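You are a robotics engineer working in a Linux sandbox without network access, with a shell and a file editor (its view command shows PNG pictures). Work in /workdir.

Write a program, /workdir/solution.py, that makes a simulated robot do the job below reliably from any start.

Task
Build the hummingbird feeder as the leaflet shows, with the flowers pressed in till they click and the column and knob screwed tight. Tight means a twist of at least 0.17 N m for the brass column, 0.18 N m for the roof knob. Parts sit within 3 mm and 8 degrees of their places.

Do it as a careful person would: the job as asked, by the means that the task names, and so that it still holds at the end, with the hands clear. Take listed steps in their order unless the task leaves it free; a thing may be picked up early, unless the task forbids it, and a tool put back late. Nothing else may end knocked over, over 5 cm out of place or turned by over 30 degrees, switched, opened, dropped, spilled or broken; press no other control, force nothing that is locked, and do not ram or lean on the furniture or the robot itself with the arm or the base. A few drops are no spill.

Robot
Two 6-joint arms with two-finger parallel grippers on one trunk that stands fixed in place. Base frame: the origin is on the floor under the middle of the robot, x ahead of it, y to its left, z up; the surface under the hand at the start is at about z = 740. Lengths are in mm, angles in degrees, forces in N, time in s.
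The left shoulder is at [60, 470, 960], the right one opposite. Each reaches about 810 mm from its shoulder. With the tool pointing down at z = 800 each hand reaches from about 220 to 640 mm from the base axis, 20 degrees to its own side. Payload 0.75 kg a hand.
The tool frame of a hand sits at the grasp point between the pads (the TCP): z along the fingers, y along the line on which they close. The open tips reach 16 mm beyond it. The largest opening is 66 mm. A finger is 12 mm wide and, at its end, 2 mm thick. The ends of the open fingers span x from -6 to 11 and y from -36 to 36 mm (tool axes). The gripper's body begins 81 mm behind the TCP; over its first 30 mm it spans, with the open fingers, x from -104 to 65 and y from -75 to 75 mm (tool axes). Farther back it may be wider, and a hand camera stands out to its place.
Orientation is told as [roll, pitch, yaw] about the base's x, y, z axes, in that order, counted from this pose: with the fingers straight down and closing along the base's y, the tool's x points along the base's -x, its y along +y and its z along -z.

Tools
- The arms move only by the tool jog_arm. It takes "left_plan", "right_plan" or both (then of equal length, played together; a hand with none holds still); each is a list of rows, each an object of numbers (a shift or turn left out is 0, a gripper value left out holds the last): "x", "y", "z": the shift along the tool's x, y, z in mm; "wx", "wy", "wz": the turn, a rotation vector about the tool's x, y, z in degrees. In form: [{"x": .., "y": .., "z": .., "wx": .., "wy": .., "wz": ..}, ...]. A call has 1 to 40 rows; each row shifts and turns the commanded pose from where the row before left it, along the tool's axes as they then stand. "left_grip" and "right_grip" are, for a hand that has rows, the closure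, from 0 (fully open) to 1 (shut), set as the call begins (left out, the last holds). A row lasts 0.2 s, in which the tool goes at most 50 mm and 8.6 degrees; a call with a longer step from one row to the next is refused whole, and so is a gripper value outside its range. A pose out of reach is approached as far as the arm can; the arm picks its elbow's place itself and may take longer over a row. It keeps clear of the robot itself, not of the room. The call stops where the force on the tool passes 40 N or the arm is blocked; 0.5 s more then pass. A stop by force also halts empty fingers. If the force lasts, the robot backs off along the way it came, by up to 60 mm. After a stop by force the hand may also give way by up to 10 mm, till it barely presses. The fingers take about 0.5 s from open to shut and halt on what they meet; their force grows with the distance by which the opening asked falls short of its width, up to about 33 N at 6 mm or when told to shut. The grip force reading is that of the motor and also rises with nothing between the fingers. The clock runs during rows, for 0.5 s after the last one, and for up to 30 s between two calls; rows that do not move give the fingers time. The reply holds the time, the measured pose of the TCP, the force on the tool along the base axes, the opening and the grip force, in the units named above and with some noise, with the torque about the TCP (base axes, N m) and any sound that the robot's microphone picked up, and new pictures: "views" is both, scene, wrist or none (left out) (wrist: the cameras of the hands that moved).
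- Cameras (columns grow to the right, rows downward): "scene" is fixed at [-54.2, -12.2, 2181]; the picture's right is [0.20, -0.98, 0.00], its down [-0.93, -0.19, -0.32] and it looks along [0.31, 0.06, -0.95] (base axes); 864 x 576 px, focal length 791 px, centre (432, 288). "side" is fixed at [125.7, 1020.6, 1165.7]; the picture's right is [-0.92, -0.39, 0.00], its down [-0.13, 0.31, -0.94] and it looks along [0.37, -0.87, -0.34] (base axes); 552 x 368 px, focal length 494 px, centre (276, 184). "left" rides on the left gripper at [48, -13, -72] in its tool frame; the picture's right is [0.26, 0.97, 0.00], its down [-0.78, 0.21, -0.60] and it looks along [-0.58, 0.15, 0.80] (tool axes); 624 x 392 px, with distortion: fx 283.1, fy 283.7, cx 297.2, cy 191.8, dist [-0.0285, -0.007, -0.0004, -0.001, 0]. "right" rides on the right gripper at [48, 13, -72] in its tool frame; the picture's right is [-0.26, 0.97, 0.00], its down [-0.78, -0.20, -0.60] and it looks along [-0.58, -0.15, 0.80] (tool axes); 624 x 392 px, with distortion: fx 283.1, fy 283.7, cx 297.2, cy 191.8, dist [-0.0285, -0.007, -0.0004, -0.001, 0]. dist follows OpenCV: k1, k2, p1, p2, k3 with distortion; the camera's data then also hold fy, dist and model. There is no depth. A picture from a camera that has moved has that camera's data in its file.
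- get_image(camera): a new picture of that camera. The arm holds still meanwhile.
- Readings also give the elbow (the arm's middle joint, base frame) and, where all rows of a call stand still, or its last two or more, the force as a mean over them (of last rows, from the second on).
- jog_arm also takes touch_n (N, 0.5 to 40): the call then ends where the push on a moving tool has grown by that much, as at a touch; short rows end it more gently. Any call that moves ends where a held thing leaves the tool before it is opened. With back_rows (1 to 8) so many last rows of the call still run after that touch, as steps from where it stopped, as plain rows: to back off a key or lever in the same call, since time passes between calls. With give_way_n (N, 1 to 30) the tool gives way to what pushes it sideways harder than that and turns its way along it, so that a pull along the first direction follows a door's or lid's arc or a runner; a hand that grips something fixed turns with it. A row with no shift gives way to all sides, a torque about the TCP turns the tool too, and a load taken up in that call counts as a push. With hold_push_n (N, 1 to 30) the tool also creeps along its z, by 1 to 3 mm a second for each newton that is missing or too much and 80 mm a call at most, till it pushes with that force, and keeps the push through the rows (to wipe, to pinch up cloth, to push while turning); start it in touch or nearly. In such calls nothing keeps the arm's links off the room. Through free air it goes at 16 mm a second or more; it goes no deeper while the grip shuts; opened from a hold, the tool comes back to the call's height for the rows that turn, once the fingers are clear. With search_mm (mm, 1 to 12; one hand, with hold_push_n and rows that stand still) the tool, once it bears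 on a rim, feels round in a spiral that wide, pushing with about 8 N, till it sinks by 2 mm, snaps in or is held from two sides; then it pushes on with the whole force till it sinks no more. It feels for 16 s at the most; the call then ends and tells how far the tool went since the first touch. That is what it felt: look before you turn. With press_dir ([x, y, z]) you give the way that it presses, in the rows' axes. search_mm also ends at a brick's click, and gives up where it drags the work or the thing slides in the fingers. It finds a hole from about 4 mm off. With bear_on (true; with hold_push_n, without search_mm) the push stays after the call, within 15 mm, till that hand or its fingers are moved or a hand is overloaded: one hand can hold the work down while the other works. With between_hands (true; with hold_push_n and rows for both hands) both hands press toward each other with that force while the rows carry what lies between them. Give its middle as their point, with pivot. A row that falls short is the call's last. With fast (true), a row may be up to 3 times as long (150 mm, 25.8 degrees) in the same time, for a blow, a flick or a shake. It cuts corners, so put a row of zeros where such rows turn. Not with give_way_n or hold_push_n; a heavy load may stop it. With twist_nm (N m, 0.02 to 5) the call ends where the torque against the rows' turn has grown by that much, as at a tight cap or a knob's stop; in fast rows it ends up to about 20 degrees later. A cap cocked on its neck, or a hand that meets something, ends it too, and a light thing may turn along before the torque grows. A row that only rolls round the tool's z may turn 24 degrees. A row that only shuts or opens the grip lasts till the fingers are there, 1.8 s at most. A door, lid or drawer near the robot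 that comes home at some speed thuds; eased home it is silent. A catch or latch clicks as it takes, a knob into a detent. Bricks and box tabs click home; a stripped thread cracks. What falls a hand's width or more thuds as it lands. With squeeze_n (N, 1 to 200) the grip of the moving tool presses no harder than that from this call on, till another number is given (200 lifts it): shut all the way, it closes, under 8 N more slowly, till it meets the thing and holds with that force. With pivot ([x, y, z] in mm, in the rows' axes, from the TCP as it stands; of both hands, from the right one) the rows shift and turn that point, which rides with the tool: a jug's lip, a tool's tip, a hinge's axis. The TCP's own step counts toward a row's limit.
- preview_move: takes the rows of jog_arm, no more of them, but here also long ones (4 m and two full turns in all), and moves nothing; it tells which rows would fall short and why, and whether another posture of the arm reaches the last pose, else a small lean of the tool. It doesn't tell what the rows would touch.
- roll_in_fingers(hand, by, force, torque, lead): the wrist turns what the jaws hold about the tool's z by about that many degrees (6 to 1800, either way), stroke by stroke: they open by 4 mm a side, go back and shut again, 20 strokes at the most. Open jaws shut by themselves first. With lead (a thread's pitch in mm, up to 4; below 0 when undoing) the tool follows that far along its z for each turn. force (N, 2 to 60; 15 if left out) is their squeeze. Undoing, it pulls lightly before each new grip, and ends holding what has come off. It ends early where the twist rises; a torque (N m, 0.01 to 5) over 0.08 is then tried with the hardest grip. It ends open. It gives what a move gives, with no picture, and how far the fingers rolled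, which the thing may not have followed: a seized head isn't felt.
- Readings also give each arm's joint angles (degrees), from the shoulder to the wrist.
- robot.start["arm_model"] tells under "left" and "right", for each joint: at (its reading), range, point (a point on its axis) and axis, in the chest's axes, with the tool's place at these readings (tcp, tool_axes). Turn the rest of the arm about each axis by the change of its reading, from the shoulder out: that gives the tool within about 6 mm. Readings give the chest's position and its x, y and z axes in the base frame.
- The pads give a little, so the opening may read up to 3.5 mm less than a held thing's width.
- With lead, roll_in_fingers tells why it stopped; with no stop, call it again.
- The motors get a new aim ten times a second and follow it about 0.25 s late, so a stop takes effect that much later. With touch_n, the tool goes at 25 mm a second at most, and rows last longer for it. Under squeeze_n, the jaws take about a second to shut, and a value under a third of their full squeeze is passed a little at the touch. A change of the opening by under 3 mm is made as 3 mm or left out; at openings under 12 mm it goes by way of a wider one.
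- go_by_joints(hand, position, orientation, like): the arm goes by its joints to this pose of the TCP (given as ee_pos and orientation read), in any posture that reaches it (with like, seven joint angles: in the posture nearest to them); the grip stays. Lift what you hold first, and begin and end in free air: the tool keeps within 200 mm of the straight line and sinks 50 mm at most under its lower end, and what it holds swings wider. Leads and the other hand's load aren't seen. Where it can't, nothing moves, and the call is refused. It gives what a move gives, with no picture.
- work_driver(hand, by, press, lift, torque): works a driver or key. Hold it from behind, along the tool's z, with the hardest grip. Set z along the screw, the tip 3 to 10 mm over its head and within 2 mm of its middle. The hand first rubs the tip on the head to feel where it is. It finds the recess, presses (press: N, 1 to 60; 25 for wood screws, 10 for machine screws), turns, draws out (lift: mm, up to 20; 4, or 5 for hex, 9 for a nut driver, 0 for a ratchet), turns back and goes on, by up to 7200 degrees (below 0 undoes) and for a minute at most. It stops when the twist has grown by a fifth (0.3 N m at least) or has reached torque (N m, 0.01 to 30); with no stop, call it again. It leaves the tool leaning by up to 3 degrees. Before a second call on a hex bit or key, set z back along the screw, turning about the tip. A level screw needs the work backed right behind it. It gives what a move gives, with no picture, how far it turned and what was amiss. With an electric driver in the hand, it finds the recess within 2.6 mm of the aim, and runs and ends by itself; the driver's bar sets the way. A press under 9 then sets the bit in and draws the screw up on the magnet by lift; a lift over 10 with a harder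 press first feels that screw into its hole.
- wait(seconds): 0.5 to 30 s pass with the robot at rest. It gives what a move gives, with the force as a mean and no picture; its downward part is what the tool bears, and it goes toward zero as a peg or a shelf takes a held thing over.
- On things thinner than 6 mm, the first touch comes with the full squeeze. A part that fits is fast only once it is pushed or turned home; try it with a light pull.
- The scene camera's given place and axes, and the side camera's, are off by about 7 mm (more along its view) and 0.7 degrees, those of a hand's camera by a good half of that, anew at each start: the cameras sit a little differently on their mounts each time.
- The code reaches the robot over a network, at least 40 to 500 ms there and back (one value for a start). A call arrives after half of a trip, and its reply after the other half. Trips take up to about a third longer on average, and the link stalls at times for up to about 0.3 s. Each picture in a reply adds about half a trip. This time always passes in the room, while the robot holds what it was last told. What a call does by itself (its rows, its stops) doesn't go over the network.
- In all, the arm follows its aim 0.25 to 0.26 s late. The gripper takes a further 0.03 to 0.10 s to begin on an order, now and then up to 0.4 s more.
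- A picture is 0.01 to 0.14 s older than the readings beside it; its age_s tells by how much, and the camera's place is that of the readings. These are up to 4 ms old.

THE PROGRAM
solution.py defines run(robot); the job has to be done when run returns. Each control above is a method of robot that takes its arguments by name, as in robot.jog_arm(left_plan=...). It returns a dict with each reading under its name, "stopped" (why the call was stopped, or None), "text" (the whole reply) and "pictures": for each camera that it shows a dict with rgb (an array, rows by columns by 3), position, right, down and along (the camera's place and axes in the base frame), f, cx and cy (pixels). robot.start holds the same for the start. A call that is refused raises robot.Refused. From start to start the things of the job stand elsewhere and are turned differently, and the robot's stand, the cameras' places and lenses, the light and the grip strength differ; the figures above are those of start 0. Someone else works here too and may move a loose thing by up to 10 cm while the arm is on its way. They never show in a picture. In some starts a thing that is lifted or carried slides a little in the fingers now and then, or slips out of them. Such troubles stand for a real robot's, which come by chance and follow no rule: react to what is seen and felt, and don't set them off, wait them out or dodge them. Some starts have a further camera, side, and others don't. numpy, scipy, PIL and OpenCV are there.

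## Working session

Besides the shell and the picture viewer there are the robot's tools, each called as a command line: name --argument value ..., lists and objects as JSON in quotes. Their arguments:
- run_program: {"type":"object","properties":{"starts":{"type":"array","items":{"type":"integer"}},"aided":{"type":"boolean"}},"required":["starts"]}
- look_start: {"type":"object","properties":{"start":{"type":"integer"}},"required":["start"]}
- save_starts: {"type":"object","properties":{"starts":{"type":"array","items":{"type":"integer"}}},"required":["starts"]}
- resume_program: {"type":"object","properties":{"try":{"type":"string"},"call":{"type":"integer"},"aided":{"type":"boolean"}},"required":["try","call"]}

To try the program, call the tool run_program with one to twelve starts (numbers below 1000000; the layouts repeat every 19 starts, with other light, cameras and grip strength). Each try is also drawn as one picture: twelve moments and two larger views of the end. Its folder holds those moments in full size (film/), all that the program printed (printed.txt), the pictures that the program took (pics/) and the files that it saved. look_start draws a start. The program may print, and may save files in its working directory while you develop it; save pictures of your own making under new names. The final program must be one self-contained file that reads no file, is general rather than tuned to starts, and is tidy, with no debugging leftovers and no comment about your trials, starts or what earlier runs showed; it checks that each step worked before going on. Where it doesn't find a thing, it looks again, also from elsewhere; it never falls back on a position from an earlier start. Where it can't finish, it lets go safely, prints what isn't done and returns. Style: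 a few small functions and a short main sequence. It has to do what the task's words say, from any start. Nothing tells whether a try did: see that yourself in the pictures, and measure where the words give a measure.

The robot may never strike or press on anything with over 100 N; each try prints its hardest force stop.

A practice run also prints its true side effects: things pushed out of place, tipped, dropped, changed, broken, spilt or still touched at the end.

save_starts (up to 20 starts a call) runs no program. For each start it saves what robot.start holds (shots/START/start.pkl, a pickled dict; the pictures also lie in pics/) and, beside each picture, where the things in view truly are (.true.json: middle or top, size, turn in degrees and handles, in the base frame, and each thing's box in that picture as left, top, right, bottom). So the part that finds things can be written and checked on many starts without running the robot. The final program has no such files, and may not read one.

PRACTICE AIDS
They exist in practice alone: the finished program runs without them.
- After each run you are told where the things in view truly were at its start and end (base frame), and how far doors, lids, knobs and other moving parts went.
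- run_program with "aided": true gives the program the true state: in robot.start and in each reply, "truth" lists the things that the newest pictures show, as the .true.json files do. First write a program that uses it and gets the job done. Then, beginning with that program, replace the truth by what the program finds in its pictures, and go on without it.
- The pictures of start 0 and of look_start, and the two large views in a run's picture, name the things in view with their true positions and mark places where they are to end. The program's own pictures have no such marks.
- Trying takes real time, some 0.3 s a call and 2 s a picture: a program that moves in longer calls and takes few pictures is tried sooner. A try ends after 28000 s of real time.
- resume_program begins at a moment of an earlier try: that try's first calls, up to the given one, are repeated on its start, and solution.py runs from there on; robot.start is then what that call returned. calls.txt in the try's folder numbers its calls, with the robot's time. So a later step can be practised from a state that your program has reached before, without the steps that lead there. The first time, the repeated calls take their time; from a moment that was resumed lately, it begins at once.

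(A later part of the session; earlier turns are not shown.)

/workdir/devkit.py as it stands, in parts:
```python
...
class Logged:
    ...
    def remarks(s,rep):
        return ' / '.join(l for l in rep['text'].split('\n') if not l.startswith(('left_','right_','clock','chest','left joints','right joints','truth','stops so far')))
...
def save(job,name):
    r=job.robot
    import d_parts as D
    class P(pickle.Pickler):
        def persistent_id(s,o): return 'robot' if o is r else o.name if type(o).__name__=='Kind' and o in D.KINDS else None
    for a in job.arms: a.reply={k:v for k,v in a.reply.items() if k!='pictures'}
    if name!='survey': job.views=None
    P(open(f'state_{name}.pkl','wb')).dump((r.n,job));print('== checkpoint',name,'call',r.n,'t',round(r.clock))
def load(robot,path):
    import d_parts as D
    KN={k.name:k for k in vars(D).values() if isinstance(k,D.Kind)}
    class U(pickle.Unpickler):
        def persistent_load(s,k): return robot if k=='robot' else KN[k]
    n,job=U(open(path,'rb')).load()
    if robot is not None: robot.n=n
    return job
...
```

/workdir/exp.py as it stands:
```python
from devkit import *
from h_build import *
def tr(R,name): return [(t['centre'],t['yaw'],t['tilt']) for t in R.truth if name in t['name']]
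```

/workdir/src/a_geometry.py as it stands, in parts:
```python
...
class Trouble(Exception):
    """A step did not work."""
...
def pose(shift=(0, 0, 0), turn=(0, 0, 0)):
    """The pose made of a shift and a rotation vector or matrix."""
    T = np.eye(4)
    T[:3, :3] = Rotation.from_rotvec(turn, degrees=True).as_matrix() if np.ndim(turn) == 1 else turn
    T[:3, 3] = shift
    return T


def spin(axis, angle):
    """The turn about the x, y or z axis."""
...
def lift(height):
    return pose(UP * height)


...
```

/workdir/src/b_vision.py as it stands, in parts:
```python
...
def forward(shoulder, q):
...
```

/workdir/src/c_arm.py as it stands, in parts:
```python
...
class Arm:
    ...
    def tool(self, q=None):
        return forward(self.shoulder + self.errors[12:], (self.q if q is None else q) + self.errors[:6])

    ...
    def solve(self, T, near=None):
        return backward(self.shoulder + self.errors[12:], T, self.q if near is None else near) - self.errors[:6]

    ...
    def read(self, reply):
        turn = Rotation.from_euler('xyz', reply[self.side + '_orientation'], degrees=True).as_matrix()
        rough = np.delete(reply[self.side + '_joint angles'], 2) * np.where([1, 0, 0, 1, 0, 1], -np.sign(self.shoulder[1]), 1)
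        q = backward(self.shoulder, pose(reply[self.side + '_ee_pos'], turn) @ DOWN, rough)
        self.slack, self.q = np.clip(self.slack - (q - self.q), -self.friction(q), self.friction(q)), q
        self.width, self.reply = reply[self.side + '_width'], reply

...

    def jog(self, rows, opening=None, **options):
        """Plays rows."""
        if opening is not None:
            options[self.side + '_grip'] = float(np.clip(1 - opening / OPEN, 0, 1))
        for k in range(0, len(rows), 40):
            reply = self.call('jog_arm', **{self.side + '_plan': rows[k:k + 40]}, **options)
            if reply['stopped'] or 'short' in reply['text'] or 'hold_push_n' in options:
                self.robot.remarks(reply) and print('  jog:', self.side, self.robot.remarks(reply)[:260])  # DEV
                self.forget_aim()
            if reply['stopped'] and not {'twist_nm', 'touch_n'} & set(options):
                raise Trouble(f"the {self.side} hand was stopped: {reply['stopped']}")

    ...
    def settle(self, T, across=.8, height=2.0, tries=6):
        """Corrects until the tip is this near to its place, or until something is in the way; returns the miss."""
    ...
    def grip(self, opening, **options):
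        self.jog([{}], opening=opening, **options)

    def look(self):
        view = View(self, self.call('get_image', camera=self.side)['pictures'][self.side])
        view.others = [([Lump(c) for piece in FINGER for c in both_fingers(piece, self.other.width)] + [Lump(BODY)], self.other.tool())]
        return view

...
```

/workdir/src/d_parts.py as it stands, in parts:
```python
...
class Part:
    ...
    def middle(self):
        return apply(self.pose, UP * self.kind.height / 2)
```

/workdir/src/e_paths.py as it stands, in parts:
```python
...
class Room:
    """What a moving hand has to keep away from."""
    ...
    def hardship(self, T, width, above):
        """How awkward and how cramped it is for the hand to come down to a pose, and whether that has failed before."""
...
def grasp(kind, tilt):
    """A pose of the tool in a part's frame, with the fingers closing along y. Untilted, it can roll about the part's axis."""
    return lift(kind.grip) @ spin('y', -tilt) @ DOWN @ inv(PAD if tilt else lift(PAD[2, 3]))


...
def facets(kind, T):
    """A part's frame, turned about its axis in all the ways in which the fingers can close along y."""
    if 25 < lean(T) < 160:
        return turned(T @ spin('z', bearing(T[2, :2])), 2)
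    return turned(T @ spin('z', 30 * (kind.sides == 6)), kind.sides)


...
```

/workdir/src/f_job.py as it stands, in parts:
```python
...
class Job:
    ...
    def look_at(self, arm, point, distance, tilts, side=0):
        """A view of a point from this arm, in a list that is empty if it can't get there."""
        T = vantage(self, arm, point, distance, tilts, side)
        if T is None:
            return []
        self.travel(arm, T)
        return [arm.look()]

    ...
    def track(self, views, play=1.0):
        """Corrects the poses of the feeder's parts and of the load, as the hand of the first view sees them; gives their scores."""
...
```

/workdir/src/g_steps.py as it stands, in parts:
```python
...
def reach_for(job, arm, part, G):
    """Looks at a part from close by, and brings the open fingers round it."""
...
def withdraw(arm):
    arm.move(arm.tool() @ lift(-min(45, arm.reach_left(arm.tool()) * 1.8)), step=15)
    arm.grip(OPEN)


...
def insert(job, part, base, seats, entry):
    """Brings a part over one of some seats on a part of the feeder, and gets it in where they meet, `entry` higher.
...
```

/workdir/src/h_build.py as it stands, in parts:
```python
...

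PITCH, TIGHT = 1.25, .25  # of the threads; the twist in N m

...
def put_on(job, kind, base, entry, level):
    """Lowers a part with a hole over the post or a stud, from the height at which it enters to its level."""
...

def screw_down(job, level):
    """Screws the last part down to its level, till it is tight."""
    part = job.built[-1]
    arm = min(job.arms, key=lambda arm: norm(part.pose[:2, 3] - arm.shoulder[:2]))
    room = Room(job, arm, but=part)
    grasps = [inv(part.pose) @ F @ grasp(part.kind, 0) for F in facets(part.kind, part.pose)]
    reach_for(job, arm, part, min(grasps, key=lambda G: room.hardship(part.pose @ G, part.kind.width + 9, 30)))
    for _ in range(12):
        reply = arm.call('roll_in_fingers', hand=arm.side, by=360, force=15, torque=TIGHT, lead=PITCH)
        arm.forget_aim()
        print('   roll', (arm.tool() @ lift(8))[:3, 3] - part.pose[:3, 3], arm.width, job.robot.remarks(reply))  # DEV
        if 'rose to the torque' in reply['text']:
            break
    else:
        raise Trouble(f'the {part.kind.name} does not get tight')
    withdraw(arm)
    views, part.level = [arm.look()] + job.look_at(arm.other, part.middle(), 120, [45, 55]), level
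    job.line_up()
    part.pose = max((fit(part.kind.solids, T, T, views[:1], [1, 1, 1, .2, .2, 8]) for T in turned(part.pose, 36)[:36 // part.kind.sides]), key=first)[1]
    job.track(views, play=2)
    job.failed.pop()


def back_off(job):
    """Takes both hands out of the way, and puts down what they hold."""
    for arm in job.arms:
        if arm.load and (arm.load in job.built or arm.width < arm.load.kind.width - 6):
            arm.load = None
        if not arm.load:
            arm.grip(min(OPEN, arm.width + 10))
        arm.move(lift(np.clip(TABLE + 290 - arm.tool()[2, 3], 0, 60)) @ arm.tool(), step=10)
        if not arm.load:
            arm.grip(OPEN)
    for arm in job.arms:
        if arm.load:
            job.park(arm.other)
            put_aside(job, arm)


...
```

```bash
cd /workdir; head -20 runs/037_start11/printed.txt | cut -c1-200; tail -22 runs/037_start11/calls.log | head -16 | cut -c1-300; tail -20 runs/037_start11/trace.txt | awk '{printf "%s %s q:",$1,$2; for(i=3;i<=8;i++) printf " %.1f",$i; print ""}' | head -14
```

```text
  track [-0.51  0.09  0.38  0.07  0.18 -2.04] other [ 1.01 -0.8   0.05] hold  top [-0.1  0.   0.5 -4.1] [0.   0.   0.   0.41 0.   0.5  0.58]
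  plan roof right tilt 10 final [413. -75. 941.] cost 2 here 0
  seen [-0.08  0.65  0.01 -0.04  0.25  0.05] 0.77 0.69
  gripped 25.1 [ 0.15  0.05 -1.27]
  hold [ 0.77  0.44  0.02  0.15 -0.13 -0.02] 0.73 0.73 25.1
  track [-2.11 -0.33  0.03  0.05  0.02 -0.54] other [ 1.24 -0.73  0.37] [1.14 0.31 1.33] hold [-0.51 -0.49 -0.06  0.07 -0.1  -0.02] top [-0.1  0.   0.  -1.4] [0.   0.   0.   0.68 0.44 0.67 0.77 0.67]
   peck [ 0.3  0.8 -3. ] [-0.2 -0.6 -7.3] [4.8, 4.9, 2.8]
  lowered 1 [-0.49  0.79  1.03  0.2   0.14 -0.07] [3.9, 4.6, 6.1]
  track [-0.67 -0.01  0.86  0.37 -0.51 -0.19] other [ 0.95 -0.61  0.22] hold  top [-0.1  0.1 -0.2 -0. ] [0.   0.   0.   0.45 0.26 0.62 0.55 0.77]
== checkpoint roof call 486 t 1042
[([412.0, -75.0, 949.0], -38.0, 1)]
  plan knob right tilt 5 final [411. -76. 981.] cost 6 here 2
  seen [ 0.04  0.82  0.93 -0.12 -0.02  2.01] 0.61 0.63
  gripped 26.6 [ 0.18  0.21 -0.44]
  hold [ 0.12  0.45  1.05  0.41 -0.68 -0.36] 0.63 0.63 26.6
  track [-1.68  0.01  0.75  0.48 -0.32  0.08] other [1.53 0.36 0.52] [ 1.24 -0.16  0.36] hold [-0.45 -0.45  0.11  0.17 -0.69 -0.36] top [-0.1  0.  -0.3 -0. ] [0.   0.   0.   0.   0.   0.56 0.49 0.78 0
   peck [-0.8 -0.2 -0.6] [-0.9 -0.4 -0.7] [-1.3 -0.9 -0.5] [-1.3 -1.1 -0.5] [-4.0, -4.7, -1.5]
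   peck [-0.3 -0.  -0.5] [-0.4 -0.4 -0.7] [-0.5 -0.6 -0.8] [-0.7 -0.8 -0.9] [-0.8, 0.7, 1.7]
   peck [0.7 1.2 1.4] [ 0.8  1.2 -1. ] [ 0.8  1.  -1. ] [ 0.7  0.9 -1. ] [5.0, 6.0, 2.8]
   peck [ 0.3  0.9 -5.1] [-0.4, 1.4, 1.9]
531 1123.5 jog_arm {'right_plan': 1, 'right_grip': 0.0} | [409.9, -73.4, 1038.3] [4.0, -5.5, 51.2] [-0.5, -1.7, -0.9] [-0.08, 0.07, 0.0] 65.7 0.1 | None 
532 1123.5 get_image {'camera': 'right'} | None None None None None None | None taken
533 1123.5 get_image {'camera': 'left'} | None None None None None None | None taken
534 1132.7 jog_arm {'left_plan': 34} | [333.8, 416.3, 1019.4] [-2.7, -0.4, -11.2] [2.0, -1.6, 0.9] [0.05, -0.18, 0.04] 66.1 0.1 | None 
535 1135.4 jog_arm {'right_plan': 10, 'right_grip': 0.0} | [410.7, -72.1, 1040.7] [0.8, -4.0, 97.5] [-6.6, -8.5, -5.4] [0.17, -0.12, -0.01] 65.7 0.1 | None 
536 1135.4 get_image {'camera': 'right'} | None None None None None None | None taken
537 1137.5 jog_arm {'right_plan': 1, 'right_grip': 0.4545454545454546} | [410.2, -73.9, 1018.9] [1.5, -3.1, 97.4] [9.3, 9.9, 3.7] [-0.08, 0.15, 0.02] 35.7 0.1 | None 
538 1138.4 jog_arm {'right_plan': 1} | [410.0, -74.0, 1020.2] [1.5, -3.2, 97.5] [4.4, 4.6, 0.1] [0.15, -0.04, -0.02] 35.7 0.0 | None 
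539 1139.7 jog_arm {'right_plan': 3} | [409.2, -75.4, 1002.0] [1.3, -3.6, 97.3] [8.5, 10.1, 3.4] [-0.17, 0.08, 0.0] 35.7 0.0 | None 
540 1140.8 jog_arm {'right_plan': 1} | [409.0, -74.6, 998.6] [1.3, -3.7, 97.2] [2.6, 2.9, 2.1] [-0.11, 0.14, 0.03] 35.7 0.1 | None 
541 1183.1 roll_in_fingers {'hand': 'right', 'by': 360, 'force': 15, 'torque': 0.25, 'lead': 1.25} | [410.1, -73.7, 991.6] [-3.8, 1.1, -127.9] [1.6, 3.2, 1.4] [-0.14, -0.08, 0.04] 27.7 15.9 | the arm has no room for the strokes fingers rolled: 241.0 / strokes: 5 / stopped: the arm has no room for th
542 1211.4 roll_in_fingers {'hand': 'right', 'by': 360, 'force': 15, 'torque': 0.25, 'lead': 1.25} | [409.2, -74.4, 983.4] [-4.2, 0.7, -128.1] [4.9, 5.9, 6.0] [-0.12, 0.16, 0.05] 25.8 12.9 | the arm has no room for the strokes fingers rolled: 3.0 / strokes: 3 / stopped: the arm has no room for the s
543 1255.6 roll_in_fingers {'hand': 'right', 'by': 360, 'force': 15, 'torque': 0.25, 'lead': 1.25} | [409.7, -74.2, 983.4] [-3.5, 2.5, -108.5] [5.4, 4.6, 7.5] [-0.09, 0.1, 0.02] 25.5 13.0 | the arm has no room for the strokes fingers rolled: 110.0 / strokes: 4 / stopped: the arm has no room for the 
544 1304.1 roll_in_fingers {'hand': 'right', 'by': 360, 'force': 15, 'torque': 0.25, 'lead': 1.25} | [410.0, -73.8, 1003.4] [2.1, 3.4, -16.9] [5.7, 5.8, 3.0] [-0.12, 0.16, 0.03] 66.1 0.1 | the force on the tool changed by as much as was asked; the commanded pose is now the measured one stopped: the 
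545 1348.6 roll_in_fingers {'hand': 'right', 'by': 360, 'force': 15, 'torque': 0.25, 'lead': 1.25} | [410.2, -74.4, 1003.0] [-3.5, 2.4, -106.6] [4.2, 3.9, 3.9] [-0.11, 0.12, 0.07] 27.0 15.1 | the arm has no room for the strokes fingers rolled: 168.0 / strokes: 6 / stopped: the arm has no room for th
546 1395.3 roll_in_fingers {'hand': 'right', 'by': 360, 'force': 15, 'torque': 0.25, 'lead': 1.25} | [410.5, -74.8, 1015.7] [-3.4, 3.5, -104.3] [2.9, 2.4, 7.1] [-0.08, 0.01, 0.02] 7.2 12.5 | the grip shut on nothing fingers rolled: 219.0 / strokes: 3 / stopped: the grip shut on nothing
530 0 q: 46.9 33.9 44.3 4.4 96.6 -3.8
531 0 q: 46.9 34.0 44.3 4.4 96.5 -3.8
534 1 q: -9.2 -14.7 113.6 -2.7 80.8 2.5
535 0 q: 47.3 39.2 34.3 3.7 104.5 -49.3
537 0 q: 47.3 37.9 40.8 3.4 100.4 -49.5
538 0 q: 47.2 37.9 40.7 3.5 100.5 -49.6
539 0 q: 47.1 35.9 47.8 3.6 95.0 -49.9
540 0 q: 47.2 35.8 48.5 3.7 94.3 -49.7
541 0 q: 47.1 36.7 48.3 3.9 94.2 175.3
542 0 q: 47.0 36.6 50.0 4.3 93.0 175.3
543 0 q: 46.9 36.3 50.7 4.2 92.2 155.6
544 0 q: 47.0 37.5 44.6 4.0 97.4 64.5
545 0 q: 46.9 37.2 45.3 4.2 96.9 154.0
546 0 q: 46.7 36.8 43.6 4.7 98.2 151.6
```

View /workdir/runs/037_start11/film.png

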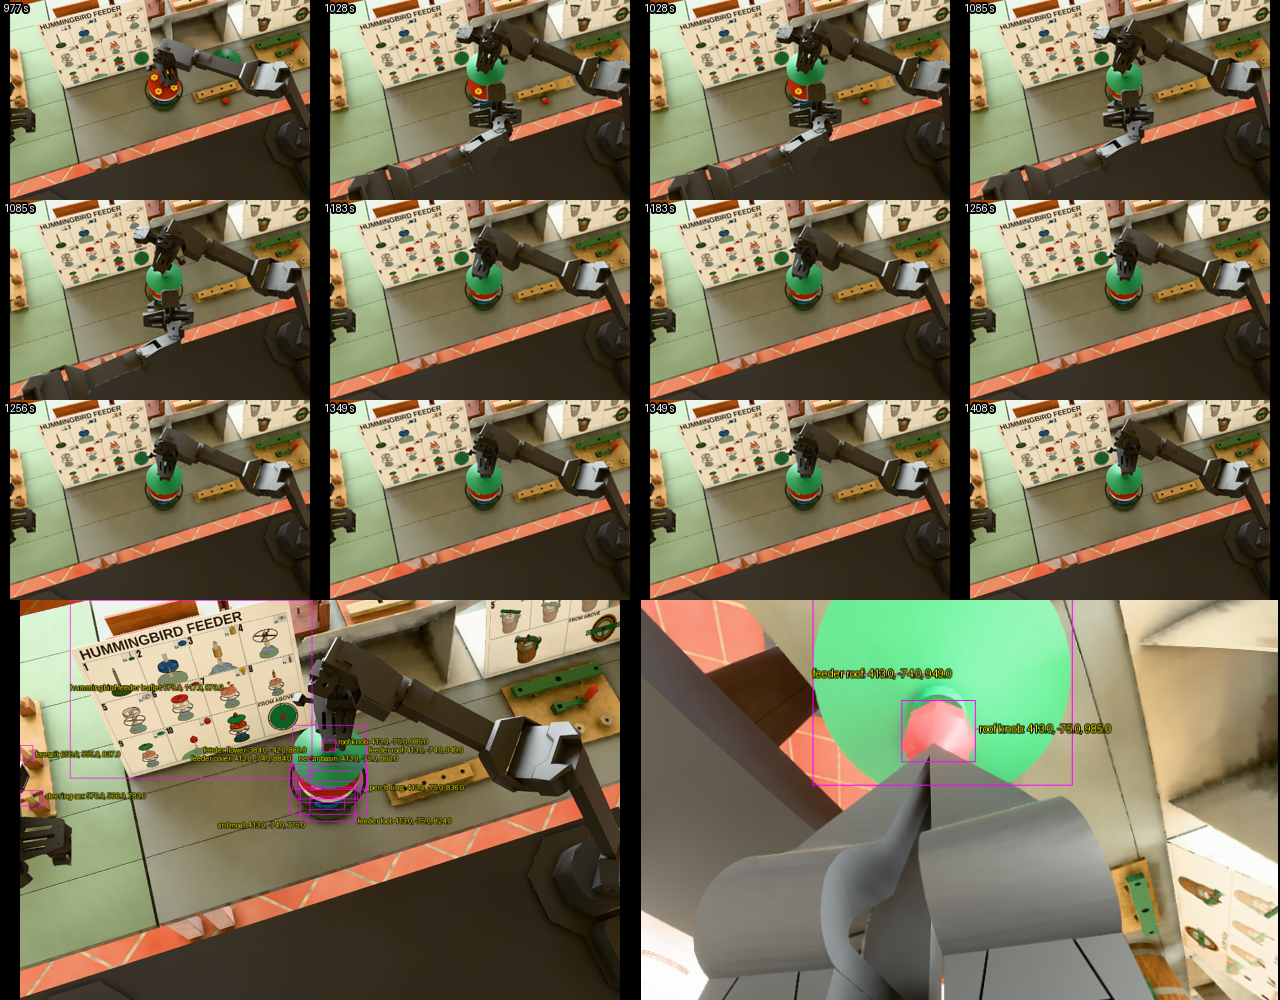

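```bash
cd /workdir; cat > solution.py <<'E'
import sys
sys.path.insert(0,'/workdir')
from exp import *
def run(robot):
    R=Logged(robot)
    job=load(R,'/workdir/runs/037_start11/state_knob.pkl')
    for a in job.arms: a.read(robot.start)
    part = job.built[-1]
    arm = job.arms[1]
    room = Room(job, arm, but=part)
    grasps = [inv(part.pose) @ F @ grasp(part.kind, 0) for F in facets(part.kind, part.pose)]
    G=min(grasps, key=lambda G: room.hardship(part.pose @ G, part.kind.width + 9, 30)+abs(arm.solve(part.pose@G,USUAL)[5]+70)/5)
    reach_for(job, arm, part, G)
    T=part.pose@G
    def roll(by,step,**o):
        n=int(np.ceil(abs(by)/step));arm.aim=arm.aim+[0,0,0,0,0,by]
        arm.jog([{'wz':by/n}]*n,**o)
    def show(tag):
        print(tag,R.n,'q6 %.1f'%arm.q[5],((arm.tool()@lift(8))[:3,3]-part.pose[:3,3]).round(1),arm.width,arm.reply['right_finger_force'],arm.reply['right_wrist_force'],arm.reply['right_moment'][2],R.remarks(arm.reply)[:60])
    def truth():
        R.get_image(camera='right');print('     ',tr(R,'knob'),tr(R,'feeder roof'),tr(R,'cover'))
    q0=arm.q[5]
    for k in range(20):
        arm.grip(0,squeeze_n=12)
        roll(135,12,twist_nm=.12);show('roll')
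        if k%2: truth()
        if arm.reply['stopped']: break
        arm.grip(part.kind.width+9)
        roll(q0-arm.q[5],22)
        arm.settle(lift(-.47*(k+1))@T,.6,1.5)
    truth()
    arm.grip(0,squeeze_n=200);show('hard')
    for k in range(16):
        roll(2,2);show('t')
        if k%4==3: truth()
E
```

```text
(no output)
```

resume_program --try "037_start11" --call 533 --aided true

```text
start 11: the program ran to its end; ended at 1353 s after 173 calls; force stops 0; side effects: wfeeder knob is still touched; picture: runs/038_start11/film.png
truly, at the start (base frame, mm): feeder foot middle [478.0, -79.0, 824.0], turned -68.0 degrees; ant moat middle [330.0, 67.0, 757.0], turned -163.0 degrees; bamboo spacer middle [296.0, -264.0, 757.0], turned 80.0 degrees; perch ring middle [422.0, 325.0, 750.0], turned -36.0 degrees; nectar basin middle [474.0, 122.0, 754.0], turned 171.0 degrees; feeder cover middle [480.0, -240.0, 750.0], turned -89.0 degrees; feeder roof middle [496.0, -405.0, 757.0], turned -88.0 degrees; feeder flower middle [389.0, -472.0, 761.0], turned 139.0 degrees; feeder flower middle [345.0, -104.0, 753.0], turned 13.0 degrees; feeder flower middle [306.0, -162.0, 753.0], turned 38.0 degrees; feeder flower middle [303.0, -486.0, 753.0], turned 27.0 degrees; brass column middle [415.0, -518.0, 751.0], turned 73.0 degrees; roof knob middle [313.0, -322.0, 755.0], turned -179.0 degrees; hummingbird feeder leaflet middle [679.0, 117.0, 873.0], turned -90.0 degrees; shaft cap middle [385.0, -591.0, 758.0], turned -90.0 degrees; crab trap leaflet middle [681.0, -307.0, 873.0], turned 90.0 degrees
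truly, at the end (base frame, mm): feeder foot middle [411.0, -75.0, 824.0], turned -66.0 degrees; ant moat middle [411.0, -74.0, 775.0], turned -157.0 degrees; bamboo spacer middle [409.0, -75.0, 809.0], turned -64.0 degrees; perch ring middle [411.0, -75.0, 836.0], turned -69.0 degrees; nectar basin middle [411.0, -75.0, 860.0], turned 111.0 degrees; feeder cover middle [411.0, -75.0, 884.0], turned -70.0 degrees; feeder roof middle [411.0, -75.0, 949.0], turned -71.0 degrees; feeder flower middle [370.0, -89.0, 880.0], turned -155.0 degrees; feeder flower middle [396.0, -34.0, 880.0], turned -86.0 degrees; feeder flower middle [451.0, -60.0, 880.0], turned -39.0 degrees; feeder flower middle [426.0, -115.0, 880.0], turned 114.0 degrees; brass column middle [411.0, -75.0, 936.0], turned 140.0 degrees; roof knob middle [411.0, -75.0, 981.0], turned -168.0 degrees; steering oar middle [570.0, 566.0, 782.0], turned -90.0 degrees; hummingbird feeder leaflet middle [679.0, 117.0, 873.0], turned -90.0 degrees; foresail middle [656.0, 555.0, 837.0], turned -90.0 degrees
.0, -76.0, 949.0], -45.0, 1)] [([412.0, -77.0, 884.0], -54.0, 0)]
roll 646 q6 84.5 [ 1.5 -2.1  7.4] 27.0 10.4 [1.7, -2.1, 7.5] 0.04 
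roll 656 q6 84.4 [ 2.5 -1.6  6.8] 27.0 10.1 [3.2, 0.7, 9.8] 0.05 
      [([413.0, -76.0, 982.0], 167.0, 0)] [([412.0, -76.0, 949.0], -45.0, 1)] [([412.0, -76.0, 884.0], -54.0, 0)]
roll 667 q6 84.0 [ 1.4 -2.3  6.5] 27.0 9.7 [0.1, -2.1, 6.8] 0.06 
roll 673 q6 83.7 [-2.8 -0.8  9.4] 27.7 10.4 [-2.2, -0.3, -5.9] 0.03 
      [([409.0, -76.0, 981.0], -103.0, 0)] [([409.0, -76.0, 949.0], -53.0, 1)] [([409.0, -75.0, 884.0], -62.0, 0)]
  jog: right stopped in row 4 (right hand): the torque grew by the amount asked; the commanded pose is now the measured one
roll 684 q6 -17.3 [-2.  -0.4  1.2] 26.2 10.2 [-1.0, -0.5, -0.3] -0.11 stopped in row 4 (right hand): the torque grew by the amount
      [([411.0, -75.0, 981.0], -137.0, 0)] [([411.0, -75.0, 949.0], -60.0, 0)] [([411.0, -74.0, 884.0], -67.0, 0)]
hard 686 q6 -17.9 [-1.9 -0.5  1.2] 25.8 32.3 [-4.9, -2.9, -0.3] -0.08 
t 687 q6 -16.6 [-2.1 -0.5  1.2] 25.8 32.6 [-5.6, -6.8, -2.1] 0.13 
t 688 q6 -14.9 [-1.9 -0.4  1.2] 25.8 32.5 [3.6, 3.2, 4.9] 0.14 
t 689 q6 -12.6 [-2.1 -0.4  1.1] 25.8 32.8 [-4.6, -5.8, 0.8] 0.1 
t 690 q6 -10.6 [-2.1 -0.4  1.1] 25.8 32.1 [-6.7, -6.6, -0.4] 0.13 
      [([411.0, -75.0, 981.0], -144.0, 0)] [([411.0, -75.0, 949.0], -61.0, 0)] [([411.0, -74.0, 884.0], -67.0, 0)]
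t 692 q6 -8.6 [-2.  -0.3  1.1] 25.8 32.8 [2.7, 2.9, 4.5] 0.13 
t 693 q6 -6.7 [-2.2 -0.3  1.1] 25.8 32.4 [-7.1, -6.7, -0.6] 0.15 
t 694 q6 -4.9 [-2.  -0.2  1.1] 25.8 32.7 [5.5, 6.5, 9.0] 0.19 
t 695 q6 -3.1 [-2.3 -0.2  1.1] 25.8 32.4 [-4.9, -4.5, 0.0] 0.15 
      [([411.0, -75.0, 981.0], -152.0, 0)] [([411.0, -75.0, 949.0], -63.0, 0)] [([411.0, -74.0, 884.0], -68.0, 0)]
t 697 q6 -0.9 [-2.3 -0.3  1.1] 25.8 33.1 [-0.6, -2.4, 0.3] 0.19 
t 698 q6 1.0 [-2.6 -0.3  0.8] 25.8 32.9 [-1.2, -1.2, -0.4] 0.2 
t 699 q6 2.7 [-2.7 -0.3  0.8] 25.8 32.1 [-1.6, -1.0, -0.2] 0.2 
t 700 q6 5.1 [-2.7 -0.3  0.8] 25.8 32.5 [-1.1, -0.4, 0.3] 0.27 
      [([411.0, -75.0, 981.0], -160.0, 0)] [([411.0, -75.0, 949.0], -65.0, 0)] [([411.0, -74.0, 884.0], -69.0, 0)]
t 702 q6 6.6 [-2.7 -0.3  0.8] 25.8 32.7 [-4.4, -3.3, -0.3] 0.29 
t 703 q6 8.6 [-2.7 -0.2  0.8] 25.8 32.7 [-3.5, -2.5, 0.3] 0.3 
t 704 q6 10.5 [-2.8 -0.3  0.8] 25.8 32.0 [-3.9, -3.8, -0.2] 0.3 
t 705 q6 12.7 [-2.8 -0.2  0.8] 25.8 32.4 [-2.7, -2.2, -0.3] 0.35 
      [([411.0, -75.0, 981.0], -168.0, 0)] [([411.0, -75.0, 949.0], -71.0, 0)] [([411.0, -75.0, 884.0], -70.0, 0)]
```

```bash
cd /workdir; cut -c1-170 runs/038_start11/printed.txt | head -24
```

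```text
  track [-0.39 -1.09  1.42  0.12 -0.3   0.2 ] other hold  top [0.  0.1 2.4 0.3] [0.   0.   0.   0.   0.   0.   0.   0.63 0.66]
roll 542 q6 84.8 [-0.5  0.9 14.5] 27.7 9.8 [7.1, 7.7, -0.2] 0.05 
roll 551 q6 83.9 [-1.8 -0.3 11. ] 26.6 9.4 [4.2, 5.8, -0.1] 0.04 
      [([413.0, -77.0, 988.0], -15.0, 0)] [([412.0, -77.0, 949.0], -43.0, 1)] [([413.0, -77.0, 884.0], -52.0, 0)]
roll 562 q6 84.1 [ 1.6 -1.6 14.4] 27.7 9.9 [-0.1, -1.3, 5.4] 0.04 
roll 570 q6 84.4 [ 1.3 -1.8 11.6] 27.0 9.5 [-6.7, -9.2, 0.5] 0.03 
      [([413.0, -77.0, 987.0], 76.0, 0)] [([412.0, -77.0, 949.0], -43.0, 1)] [([413.0, -76.0, 884.0], -53.0, 0)]
roll 581 q6 84.2 [ 3.6 -1.1 16.5] 27.7 9.5 [-2.1, -5.2, 3.3] 0.06 
roll 590 q6 84.3 [ 1.8 -2.1 13.7] 27.7 10.1 [-7.4, -11.7, -6.2] 0.05 
      [([413.0, -76.0, 986.0], 165.0, 0)] [([412.0, -76.0, 949.0], -44.0, 0)] [([413.0, -76.0, 884.0], -53.0, 0)]
roll 597 q6 84.3 [ 1.6 -1.7 11.6] 27.7 10.1 [2.2, -1.6, -0.7] 0.03 
roll 606 q6 84.5 [ 0.5 -1.8  9.2] 27.0 10.2 [-7.1, -9.1, -9.5] 0.08 
      [([413.0, -77.0, 985.0], -105.0, 0)] [([412.0, -76.0, 949.0], -44.0, 1)] [([413.0, -76.0, 884.0], -53.0, 0)]
roll 612 q6 83.9 [ 0.9 -2.   9.2] 27.0 9.5 [6.8, 6.0, -0.3] 0.06 
roll 620 q6 84.0 [ 1.1 -1.8  8.3] 26.6 10.3 [-3.2, -4.5, 1.5] 0.03 
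      [([413.0, -77.0, 984.0], -14.0, 0)] [([412.0, -76.0, 949.0], -44.0, 1)] [([413.0, -76.0, 884.0], -53.0, 0)]
roll 631 q6 84.4 [ 0.1 -1.4  8.5] 27.0 9.2 [-2.9, -6.2, -0.3] 0.0 
roll 638 q6 84.5 [ 1.  -2.4  8.4] 27.7 9.7 [7.2, 5.1, 0.5] 0.07 
      [([412.0, -77.0, 983.0], 76.0, 0)] [([412.0, -76.0, 949.0], -45.0, 1)] [([412.0, -77.0, 884.0], -54.0, 0)]
roll 646 q6 84.5 [ 1.5 -2.1  7.4] 27.0 10.4 [1.7, -2.1, 7.5] 0.04 
roll 656 q6 84.4 [ 2.5 -1.6  6.8] 27.0 10.1 [3.2, 0.7, 9.8] 0.05 
      [([413.0, -76.0, 982.0], 167.0, 0)] [([412.0, -76.0, 949.0], -45.0, 1)] [([412.0, -76.0, 884.0], -54.0, 0)]
roll 667 q6 84.0 [ 1.4 -2.3  6.5] 27.0 9.7 [0.1, -2.1, 6.8] 0.06 
roll 673 q6 83.7 [-2.8 -0.8  9.4] 27.7 10.4 [-2.2, -0.3, -5.9] 0.03 
```

```bash
cd /workdir; sed -n 7,48p runs/038_start11/calls.log | sed 's/jog_arm//; s/right_//g; s/| None//' | cut -c1-170
```

```text
540 1139.8  {'plan': 1} | [409.8, -74.0, 999.6] [1.2, -3.6, 97.3] [3.8, 3.5, -0.7] [0.09, -0.02, 0.02] 35.7 0.0  
541 1141.5  {'plan': 1, 'squeeze_n': 12, 'grip': 1.0} | [409.8, -73.7, 999.8] [1.1, -3.6, 97.3] [2.4, 1.5, 0.7] [0.14, -0.07, -0.05] 27.7 9.7  
542 1144.5  {'plan': 12, 'twist_nm': 0.12} | [409.1, -73.3, 999.2] [2.2, 3.3, -37.1] [7.1, 7.7, -0.2] [0.04, -0.14, 0.05] 27.7 9.8  
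543 1145.6  {'plan': 1, 'grip': 0.4545454545454546} | [408.6, -73.2, 998.9] [2.1, 3.3, -37.3] [6.8, 7.2, 2.6] [0.02, 0.07, 0.01] 35.7 0.1  
544 1147.7  {'plan': 7} | [407.5, -74.5, 999.0] [1.3, -3.5, 96.7] [4.4, 5.1, 1.3] [-0.12, 0.04, 0.01] 35.7 0.0  
545 1148.7  {'plan': 1} | [408.0, -74.0, 999.3] [1.3, -3.5, 98.1] [-6.7, -6.5, -3.2] [0.12, -0.15, -0.06] 35.7 0.0  
546 1149.6  {'plan': 1} | [408.0, -74.0, 998.6] [1.4, -3.4, 98.2] [-2.4, -2.1, 0.0] [-0.04, 0.11, 0.01] 35.7 0.1  
547 1150.5  {'plan': 1} | [410.4, -73.6, 999.3] [1.0, -3.7, 97.9] [4.5, 5.1, 1.7] [-0.16, 0.08, 0.04] 35.7 0.1  
548 1151.4  {'plan': 1} | [410.6, -73.6, 999.3] [1.0, -3.8, 97.8] [5.4, 5.4, 1.7] [-0.03, -0.01, 0.02] 35.7 0.0  
549 1152.2  {'plan': 1} | [409.7, -74.6, 997.2] [1.3, -3.5, 97.8] [5.9, 6.5, 3.2] [-0.03, -0.06, 0.0] 35.7 0.1  
550 1153.9  {'plan': 1, 'squeeze_n': 12, 'grip': 1.0} | [410.3, -75.4, 996.1] [1.3, -3.4, 97.7] [5.2, 5.6, -0.7] [-0.02, -0.12, 0.0] 26.6 9.5  
551 1157.0  {'plan': 12, 'twist_nm': 0.12} | [407.9, -74.4, 995.7] [1.5, 3.6, -36.3] [4.2, 5.8, -0.1] [0.04, -0.01, 0.04] 26.6 9.4  
552 1157.0 get_image {'camera': 'right'}  None None None None None | None taken
553 1158.3  {'plan': 1, 'grip': 0.4545454545454546} | [408.1, -74.7, 995.8] [1.4, 3.6, -36.7] [7.3, 6.7, 2.2] [0.02, 0.05, 0.01] 36.5 0.0  
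554 1160.4  {'plan': 7} | [407.9, -75.7, 994.6] [1.8, -3.3, 96.4] [6.5, 7.4, 1.8] [-0.13, 0.11, 0.03] 36.5 0.1  
555 1161.5  {'plan': 1} | [408.9, -75.6, 997.3] [1.4, -3.4, 97.9] [-7.3, -7.3, -3.9] [0.11, -0.12, -0.04] 36.5 0.0  
556 1162.4  {'plan': 1} | [410.4, -74.4, 997.9] [1.1, -3.6, 98.0] [-0.1, 0.5, 0.6] [-0.14, 0.11, 0.01] 36.5 0.0  
557 1163.3  {'plan': 1} | [410.3, -74.4, 998.3] [1.1, -3.6, 98.0] [5.3, 5.0, 1.1] [0.0, 0.03, 0.04] 36.5 0.1  
558 1164.2  {'plan': 1} | [409.7, -74.8, 995.9] [1.4, -3.4, 97.6] [7.2, 7.1, 2.8] [-0.07, 0.15, 0.05] 36.5 0.0  
559 1165.1  {'plan': 1} | [409.5, -74.8, 997.3] [1.3, -3.5, 97.5] [4.0, 4.7, 0.5] [-0.07, 0.16, 0.0] 36.5 0.1  
560 1165.9  {'plan': 1} | [410.0, -74.3, 998.8] [1.1, -3.7, 97.5] [-6.5, -7.2, -2.9] [0.12, -0.15, 0.01] 36.5 0.0  
561 1167.6  {'plan': 1, 'squeeze_n': 12, 'grip': 1.0} | [409.9, -74.2, 999.4] [1.1, -3.7, 97.5] [3.3, 1.4, 4.7] [-0.2, 0.11, 0.03] 27.7 10.3  
562 1170.7  {'plan': 12, 'twist_nm': 0.12} | [411.3, -75.7, 999.1] [1.7, 3.3, -36.7] [-0.1, -1.3, 5.4] [-0.05, 0.01, 0.04] 27.7 9.9  
563 1171.8  {'plan': 1, 'grip': 0.4545454545454546} | [410.7, -74.7, 999.0] [1.8, 3.3, -37.4] [0.4, -0.8, 0.9] [-0.17, 0.04, 0.01] 35.7 0.0  
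564 1173.9  {'plan': 7} | [410.8, -74.0, 999.4] [1.1, -3.7, 96.5] [-3.5, -4.2, -1.4] [0.06, 0.03, -0.01] 35.7 0.0  
565 1174.8  {'plan': 1} | [410.9, -73.9, 999.6] [1.0, -3.8, 98.2] [6.6, 5.5, 1.4] [-0.1, 0.01, 0.0] 35.7 0.1  
566 1175.7  {'plan': 1} | [409.4, -74.9, 995.8] [1.1, -3.6, 98.3] [9.0, 7.8, 2.8] [-0.15, 0.12, 0.01] 35.7 0.0  
567 1176.5  {'plan': 1} | [409.3, -74.2, 999.8] [1.0, -3.8, 97.9] [-8.2, -7.4, -3.2] [0.12, -0.07, 0.0] 35.7 0.1  
568 1177.6  {'plan': 1} | [409.5, -73.9, 998.6] [1.1, -3.7, 97.8] [-3.0, -2.8, 0.6] [-0.13, 0.17, 0.06] 35.7 0.2  
569 1179.1  {'plan': 1, 'squeeze_n': 12, 'grip': 1.0} | [410.3, -74.4, 996.3] [1.2, -3.4, 97.6] [-6.2, -6.9, 0.2] [0.09, -0.02, 0.02] 27.0 9.9  
570 1182.2  {'plan': 12, 'twist_nm': 0.12} | [411.0, -75.9, 996.2] [1.4, 3.3, -37.0] [-6.7, -9.2, 0.5] [0.2, -0.23, 0.03] 27.0 9.5  
571 1182.2 get_image {'camera': 'right'}  None None None None None | None taken
572 1183.4  {'plan': 1, 'grip': 0.4545454545454546} | [411.5, -75.3, 995.9] [1.5, 3.3, -37.5] [-1.5, -1.9, -0.1] [-0.13, 0.1, 0.01] 35.7 0.0  
573 1185.5  {'plan': 7} | [412.1, -74.1, 997.6] [1.2, -3.6, 96.4] [2.3, 3.4, 2.6] [-0.14, 0.08, 0.02] 35.7 0.0  
574 1186.3  {'plan': 1} | [410.8, -75.1, 995.7] [1.4, -3.4, 98.0] [8.5, 8.6, 2.9] [-0.21, 0.09, 0.0] 35.7 0.0  
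575 1187.2  {'plan': 1} | [409.7, -74.8, 996.6] [1.3, -3.5, 98.1] [4.1, 3.8, -1.1] [-0.06, -0.02, -0.03] 35.7 0.0  
576 1188.1  {'plan': 1} | [409.8, -74.2, 993.2] [1.3, -3.5, 98.1] [6.3, 6.7, 1.6] [-0.13, 0.08, 0.04] 35.7 0.1  
577 1189.1  {'plan': 1} | [408.8, -75.1, 993.8] [1.6, -3.3, 97.6] [2.7, 2.1, -0.6] [0.03, -0.01, 0.07] 35.7 0.2  
578 1190.0  {'plan': 1} | [409.1, -75.1, 996.4] [1.3, -3.5, 97.3] [1.3, 2.0, -1.0] [0.0, 0.09, 0.02] 35.7 0.0  
579 1191.0  {'plan': 1} | [411.0, -73.1, 1001.8] [0.7, -4.0, 97.7] [-6.7, -8.8, -2.7] [0.08, -0.17, -0.03] 35.7 0.0  
580 1192.5  {'plan': 1, 'squeeze_n': 12, 'grip': 1.0} | [409.8, -72.4, 1001.5] [0.8, -4.0, 97.8] [-6.5, -6.0, 0.1] [0.14, -0.14, 0.02] 27.7 9.6  
581 1195.6  {'plan': 12, 'twist_nm': 0.12} | [413.2, -75.3, 1001.1] [2.2, 3.0, -36.9] [-2.1, -5.2, 3.3] [0.02, -0.04, 0.06] 27.7 9.5  
```

```bash
cd /workdir
python - <<'E'
def sub(f,a,b):
    s=open(f).read(); assert s.count(a)==1,(f,a,s.count(a)); open(f,'w').write(s.replace(a,b))
s=open('src/h_build.py').read()
i,j=s.index('def screw_down'),s.index('def back_off')
s=s[:i]+'''def wound_back(arm, part):
    """The grasp from straight above from which the wrist has half a turn ahead of it."""
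    grasps = [inv(part.pose) @ F @ grasp(part.kind, 0) for F in facets(part.kind, part.pose)]
    return min(grasps, key=lambda G: abs(arm.solve(part.pose @ G, USUAL)[5] + 90))


def tighten(arm):
    """Turns on in small steps with the hardest grip; tells whether the twist has come to be enough."""
    arm.grip(0, squeeze_n=200)
    twists = [0]
    while len(twists) < 30 and sum(twists[-2:]) / 2 < TIGHT:
        arm.roll(3)
        twists.append(arm.twist())
    print('   tighten', np.round(twists, 2))  # DEV
    return sum(twists[-2:]) / 2 >= TIGHT


def screw_down(job, level):
    """Screws the last part down to its level, half a turn at a time, and tightens it."""
    part, snug = job.built[-1], False
    arm = min(job.arms, key=lambda arm: norm(part.pose[:2, 3] - arm.shoulder[:2]))
    reach_for(job, arm, part, wound_back(arm, part))
    for _ in range(24):
        start, tight = arm.q[5], snug and tighten(arm)
        if not snug:
            arm.grip(0, squeeze_n=12)
            arm.roll(180, twist_nm=.12)
        print('   stroke', (arm.q[5] - start).round(), (arm.tool() @ lift(8))[:3, 3] - part.pose[:3, 3], arm.width, arm.twist().round(2))  # DEV
        snug, turn = bool(arm.reply['stopped']) or arm.twist() > .15, arm.q[5] - start
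        part.pose, part.level = part.pose @ spin('z', -turn), max(level, part.level - PITCH * turn / 360)
        arm.grip(part.kind.width + 11, squeeze_n=200)
        if tight:
            break
        arm.roll(arm.solve(part.pose @ wound_back(arm, part))[5] - arm.q[5])
        job.track([arm.look()])
        arm.settle(part.pose @ wound_back(arm, part), 1, 2, tries=4)
    else:
        raise Trouble(f'the {part.kind.name} does not get tight')
    withdraw(arm)
    part.level = level
    job.track([arm.look()] + job.look_at(arm.other, part.middle(), 120, [45, 55]), play=2)
    job.failed.pop()


'''+s[j:]
s=s.replace("PITCH, TIGHT = 1.25, .25  # of the threads; the twist in N m","PITCH = 1.25\nTIGHT = .3  # N m, as read; some of it is the wrist's friction")
open('src/h_build.py','w').write(s)
sub('src/c_arm.py','''    def jog(self, rows,''','''    def roll(self, angle, **options):
        """Turns the last joint alone, clockwise as the hand sees it."""
        n = 1 + int(abs(angle) / (12 if options else 22))
        self.aim = self.aim + np.eye(6)[5] * angle
        self.jog([{'wz': float(angle / n)}] * n, **options)

    def twist(self):
        """The torque that resists such a turn."""
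        return -forward(self.shoulder, self.q)[:3, 2] @ self.reply[self.side + '_moment']

    def jog(self, rows,''')
E
cat > solution.py <<'E'
import sys
sys.path.insert(0,'/workdir')
from exp import *
def run(robot):
    R=Logged(robot)
    job=load(R,'/workdir/runs/032_start0/state_col.pkl')
    for a in job.arms: a.read(robot.start)
    col=job.built[-1]
    screw_down(job,154);save(job,'scr');print(tr(R,'column'),tr(R,'cover'))
    put_on(job,ROOF,col,221,192);save(job,'roof');print(tr(R,'feeder roof'))
    put_on(job,KNOB,col,238,233);save(job,'knob');print(tr(R,'knob'))
    screw_down(job,226);save(job,'end');print(tr(R,'knob'),tr(R,'cover'))
    part=job.built[-1];arm = min(job.arms, key=lambda arm: norm(part.pose[:2, 3] - arm.shoulder[:2]))
    reach_for(job, arm, part, wound_back(arm, part));arm.grip(0)
    for k in range(6):
        w=[]
        for i in range(4): arm.roll(3);w.append(arm.twist().round(2));h=R.remarks(arm.reply);h and print(h)
        arm.look();print(w,tr(R,'knob'),tr(R,'cover'))
E
grep checkpoint runs/032_start0/printed.txt
```

```text
== checkpoint survey call 38 t 119
== checkpoint site call 133 t 338
== checkpoint ant call 167 t 398
== checkpoint spac call 197 t 453
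== checkpoint perc call 242 t 527
== checkpoint basi call 269 t 577
== checkpoint cove call 301 t 628
== checkpoint f0 call 337 t 689
== checkpoint f1 call 373 t 750
== checkpoint f2 call 445 t 924
== checkpoint f3 call 544 t 1204
== checkpoint col call 601 t 1359
== checkpoint scr call 608 t 1379
```

resume_program --try "032_start0" --call 601 --aided true

```text
start 0: the program crashed; ended at 1504 s after 77 calls; force stops 0; side effects: none; picture: runs/039_start0/film.png
truly, at the start (base frame, mm): feeder foot middle [535.0, 43.0, 824.0], turned -90.0 degrees; ant moat middle [390.0, 308.0, 757.0], turned -125.0 degrees; bamboo spacer middle [503.0, 305.0, 757.0], turned 70.0 degrees; perch ring middle [500.0, 472.0, 750.0], turned 92.0 degrees; nectar basin middle [546.0, 194.0, 754.0], turned -86.0 degrees; feeder cover middle [549.0, -109.0, 750.0], turned -86.0 degrees; feeder roof middle [538.0, -267.0, 757.0], turned -90.0 degrees; feeder flower middle [363.0, -202.0, 753.0], turned 90.0 degrees; feeder flower middle [428.0, 136.0, 753.0], turned 38.0 degrees; feeder flower middle [327.0, -88.0, 753.0], turned -63.0 degrees; feeder flower middle [404.0, 34.0, 753.0], turned -102.0 degrees; brass column middle [346.0, -154.0, 751.0], turned -180.0 degrees; roof knob middle [436.0, -325.0, 763.0], turned 165.0 degrees; shaft cap middle [435.0, -441.0, 758.0], turned -90.0 degrees; crab trap leaflet middle [731.0, -157.0, 873.0], turned 90.0 degrees
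truly, at the end (base frame, mm): feeder foot middle [395.0, 70.0, 824.0], turned -136.0 degrees; ant moat middle [395.0, 70.0, 775.0], turned 132.0 degrees; bamboo spacer middle [395.0, 69.0, 809.0], turned 80.0 degrees; perch ring middle [395.0, 70.0, 836.0], turned 43.0 degrees; nectar basin middle [396.0, 70.0, 860.0], turned -136.0 degrees; feeder cover middle [395.0, 70.0, 884.0], turned -46.0 degrees; feeder roof middle [538.0, -267.0, 757.0], turned -90.0 degrees; feeder flower middle [425.0, 39.0, 881.0], turned -31.0 degrees; feeder flower middle [366.0, 101.0, 881.0], turned 74.0 degrees; feeder flower middle [426.0, 100.0, 881.0], turned -121.0 degrees; feeder flower middle [364.0, 40.0, 881.0], turned -95.0 degrees; brass column middle [395.0, 70.0, 936.0], turned 1.0 degrees; roof knob middle [436.0, -325.0, 763.0], turned 165.0 degrees; shaft cap middle [435.0, -441.0, 758.0], turned -90.0 degrees; steel thumb nut middle [435.0, -511.0, 757.0], turned -90.0 degrees; little crank middle [500.0, -529.0, 781.0], turned -90.0 degrees
  track [-0.3   0.28 -0.45  0.1   0.05  0.34] other hold  top [-0.1  0.2 -0.8  0. ] [0.   0.   0.   0.37 0.   0.46 0.56]
   stroke 179.0 [-1.45 -0.97 26.54] 24.8 0.01
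  track [-0.3   0.16 -0.45 -0.21 -0.21 -0.27] other hold  top [ 0.  -0.1 -0.5 -1. ] [0.   0.   0.   0.32 0.   0.4  0.62]
   stroke 180.0 [-2.93 -1.3  27.98] 23.9 0.04
  track [ 0.06  0.14 -0.5   0.   -0.21  1.17] other hold  top [0.1 0.  0.1 3.3] [0.   0.   0.   0.02 0.   0.38 0.45]
   stroke 179.0 [-1.16 -0.03 27.73] 23.0 0.03
  track [ 0.08  0.21 -0.4  -0.05 -0.2   0.77] other hold  top [ 0.1 -0.1  0.   2.3] [0.   0.   0.   0.34 0.   0.38 0.46]
   stroke 180.0 [-2.68 -0.32 29.98] 21.6 0.03
  track [ 0.22  0.63 -0.89 -0.17 -0.23 -0.15] other hold  top [ 0.1  0.1 -0.1  0. ] [0.   0.   0.   0.22 0.   0.4  0.61]
   stroke 179.0 [-1.59 -1.72 25.  ] 24.6 0.03
  track [ 0.13  0.55 -0.64 -0.19 -0.29  0.28] other hold  top [-0.1 -0.  -0.   1.1] [0.   0.   0.   0.26 0.   0.37 0.62]
   stroke 180.0 [-2.75 -1.15 27.79] 21.6 0.04
  track [-0.01 -0.29 -0.34 -0.03 -0.15  0.09] other hold  top [0.1 0.1 0.1 0.5] [0.   0.   0.   0.06 0.   0.37 0.65]
   stroke 180.0 [-0.25 -0.31 26.71] 23.9 0.02
  track [ 0.31 -0.12 -0.49 -0.06 -0.21  0.11] other hold  top [-0.1 -0.   0.2  0.4] [0.   0.   0.   0.09 0.   0.38 0.47]
   stroke 180.0 [-3.02 -1.84 28.7 ] 21.6 0.0
  track [ 0.31 -0.15 -0.37 -0.14 -0.3  -0.02] other hold  top [0.1 0.  0.2 0. ] [0.   0.   0.   0.18 0.   0.35 0.63]
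   stroke 179.0 [-0.75 -0.71 25.78] 23.9 0.02
  track [ 0.41 -0.05 -0.58 -0.09 -0.25 -0.44] other hold  top [-0.1 -0.1  0.4 -1.1] [0.   0.   0.   0.09 0.   0.38 0.4 ]
Traceback (most recent call last):
  File "solution.py", line 9, in run
    screw_down(job,154);save(job,'scr');print(tr(R,'column'),tr(R,'cover'))
    ~~~~~~~~~~^^^^^^^^^
  File "/workdir/src/h_build.py", line 104, in screw_down
    job.track([arm.look()])
    ~~~~~~~~~^^^^^^^^^^^^^^
  File "/workdir/src/f_job.py", line 103, in track
    raise Trouble('the feeder is not where it was')
a_geometry.Trouble: the feeder is not where it was
```

```bash
cd /workdir; grep -v track runs/039_start0/printed.txt | cut -c1-170 | head -40
```

```text
   stroke 179.0 [-1.45 -0.97 26.54] 24.8 0.01
   stroke 180.0 [-2.93 -1.3  27.98] 23.9 0.04
   stroke 179.0 [-1.16 -0.03 27.73] 23.0 0.03
   stroke 180.0 [-2.68 -0.32 29.98] 21.6 0.03
   stroke 179.0 [-1.59 -1.72 25.  ] 24.6 0.03
   stroke 180.0 [-2.75 -1.15 27.79] 21.6 0.04
   stroke 180.0 [-0.25 -0.31 26.71] 23.9 0.02
   stroke 180.0 [-3.02 -1.84 28.7 ] 21.6 0.0
   stroke 179.0 [-0.75 -0.71 25.78] 23.9 0.02
Traceback (most recent call last):
  File "solution.py", line 9, in run
    screw_down(job,154);save(job,'scr');print(tr(R,'column'),tr(R,'cover'))
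    ~~~~~~~~~~^^^^^^^^^
  File "/workdir/src/h_build.py", line 104, in screw_down
    raise Trouble('the feeder is not where it was')
a_geometry.Trouble: the feeder is not where it was
```

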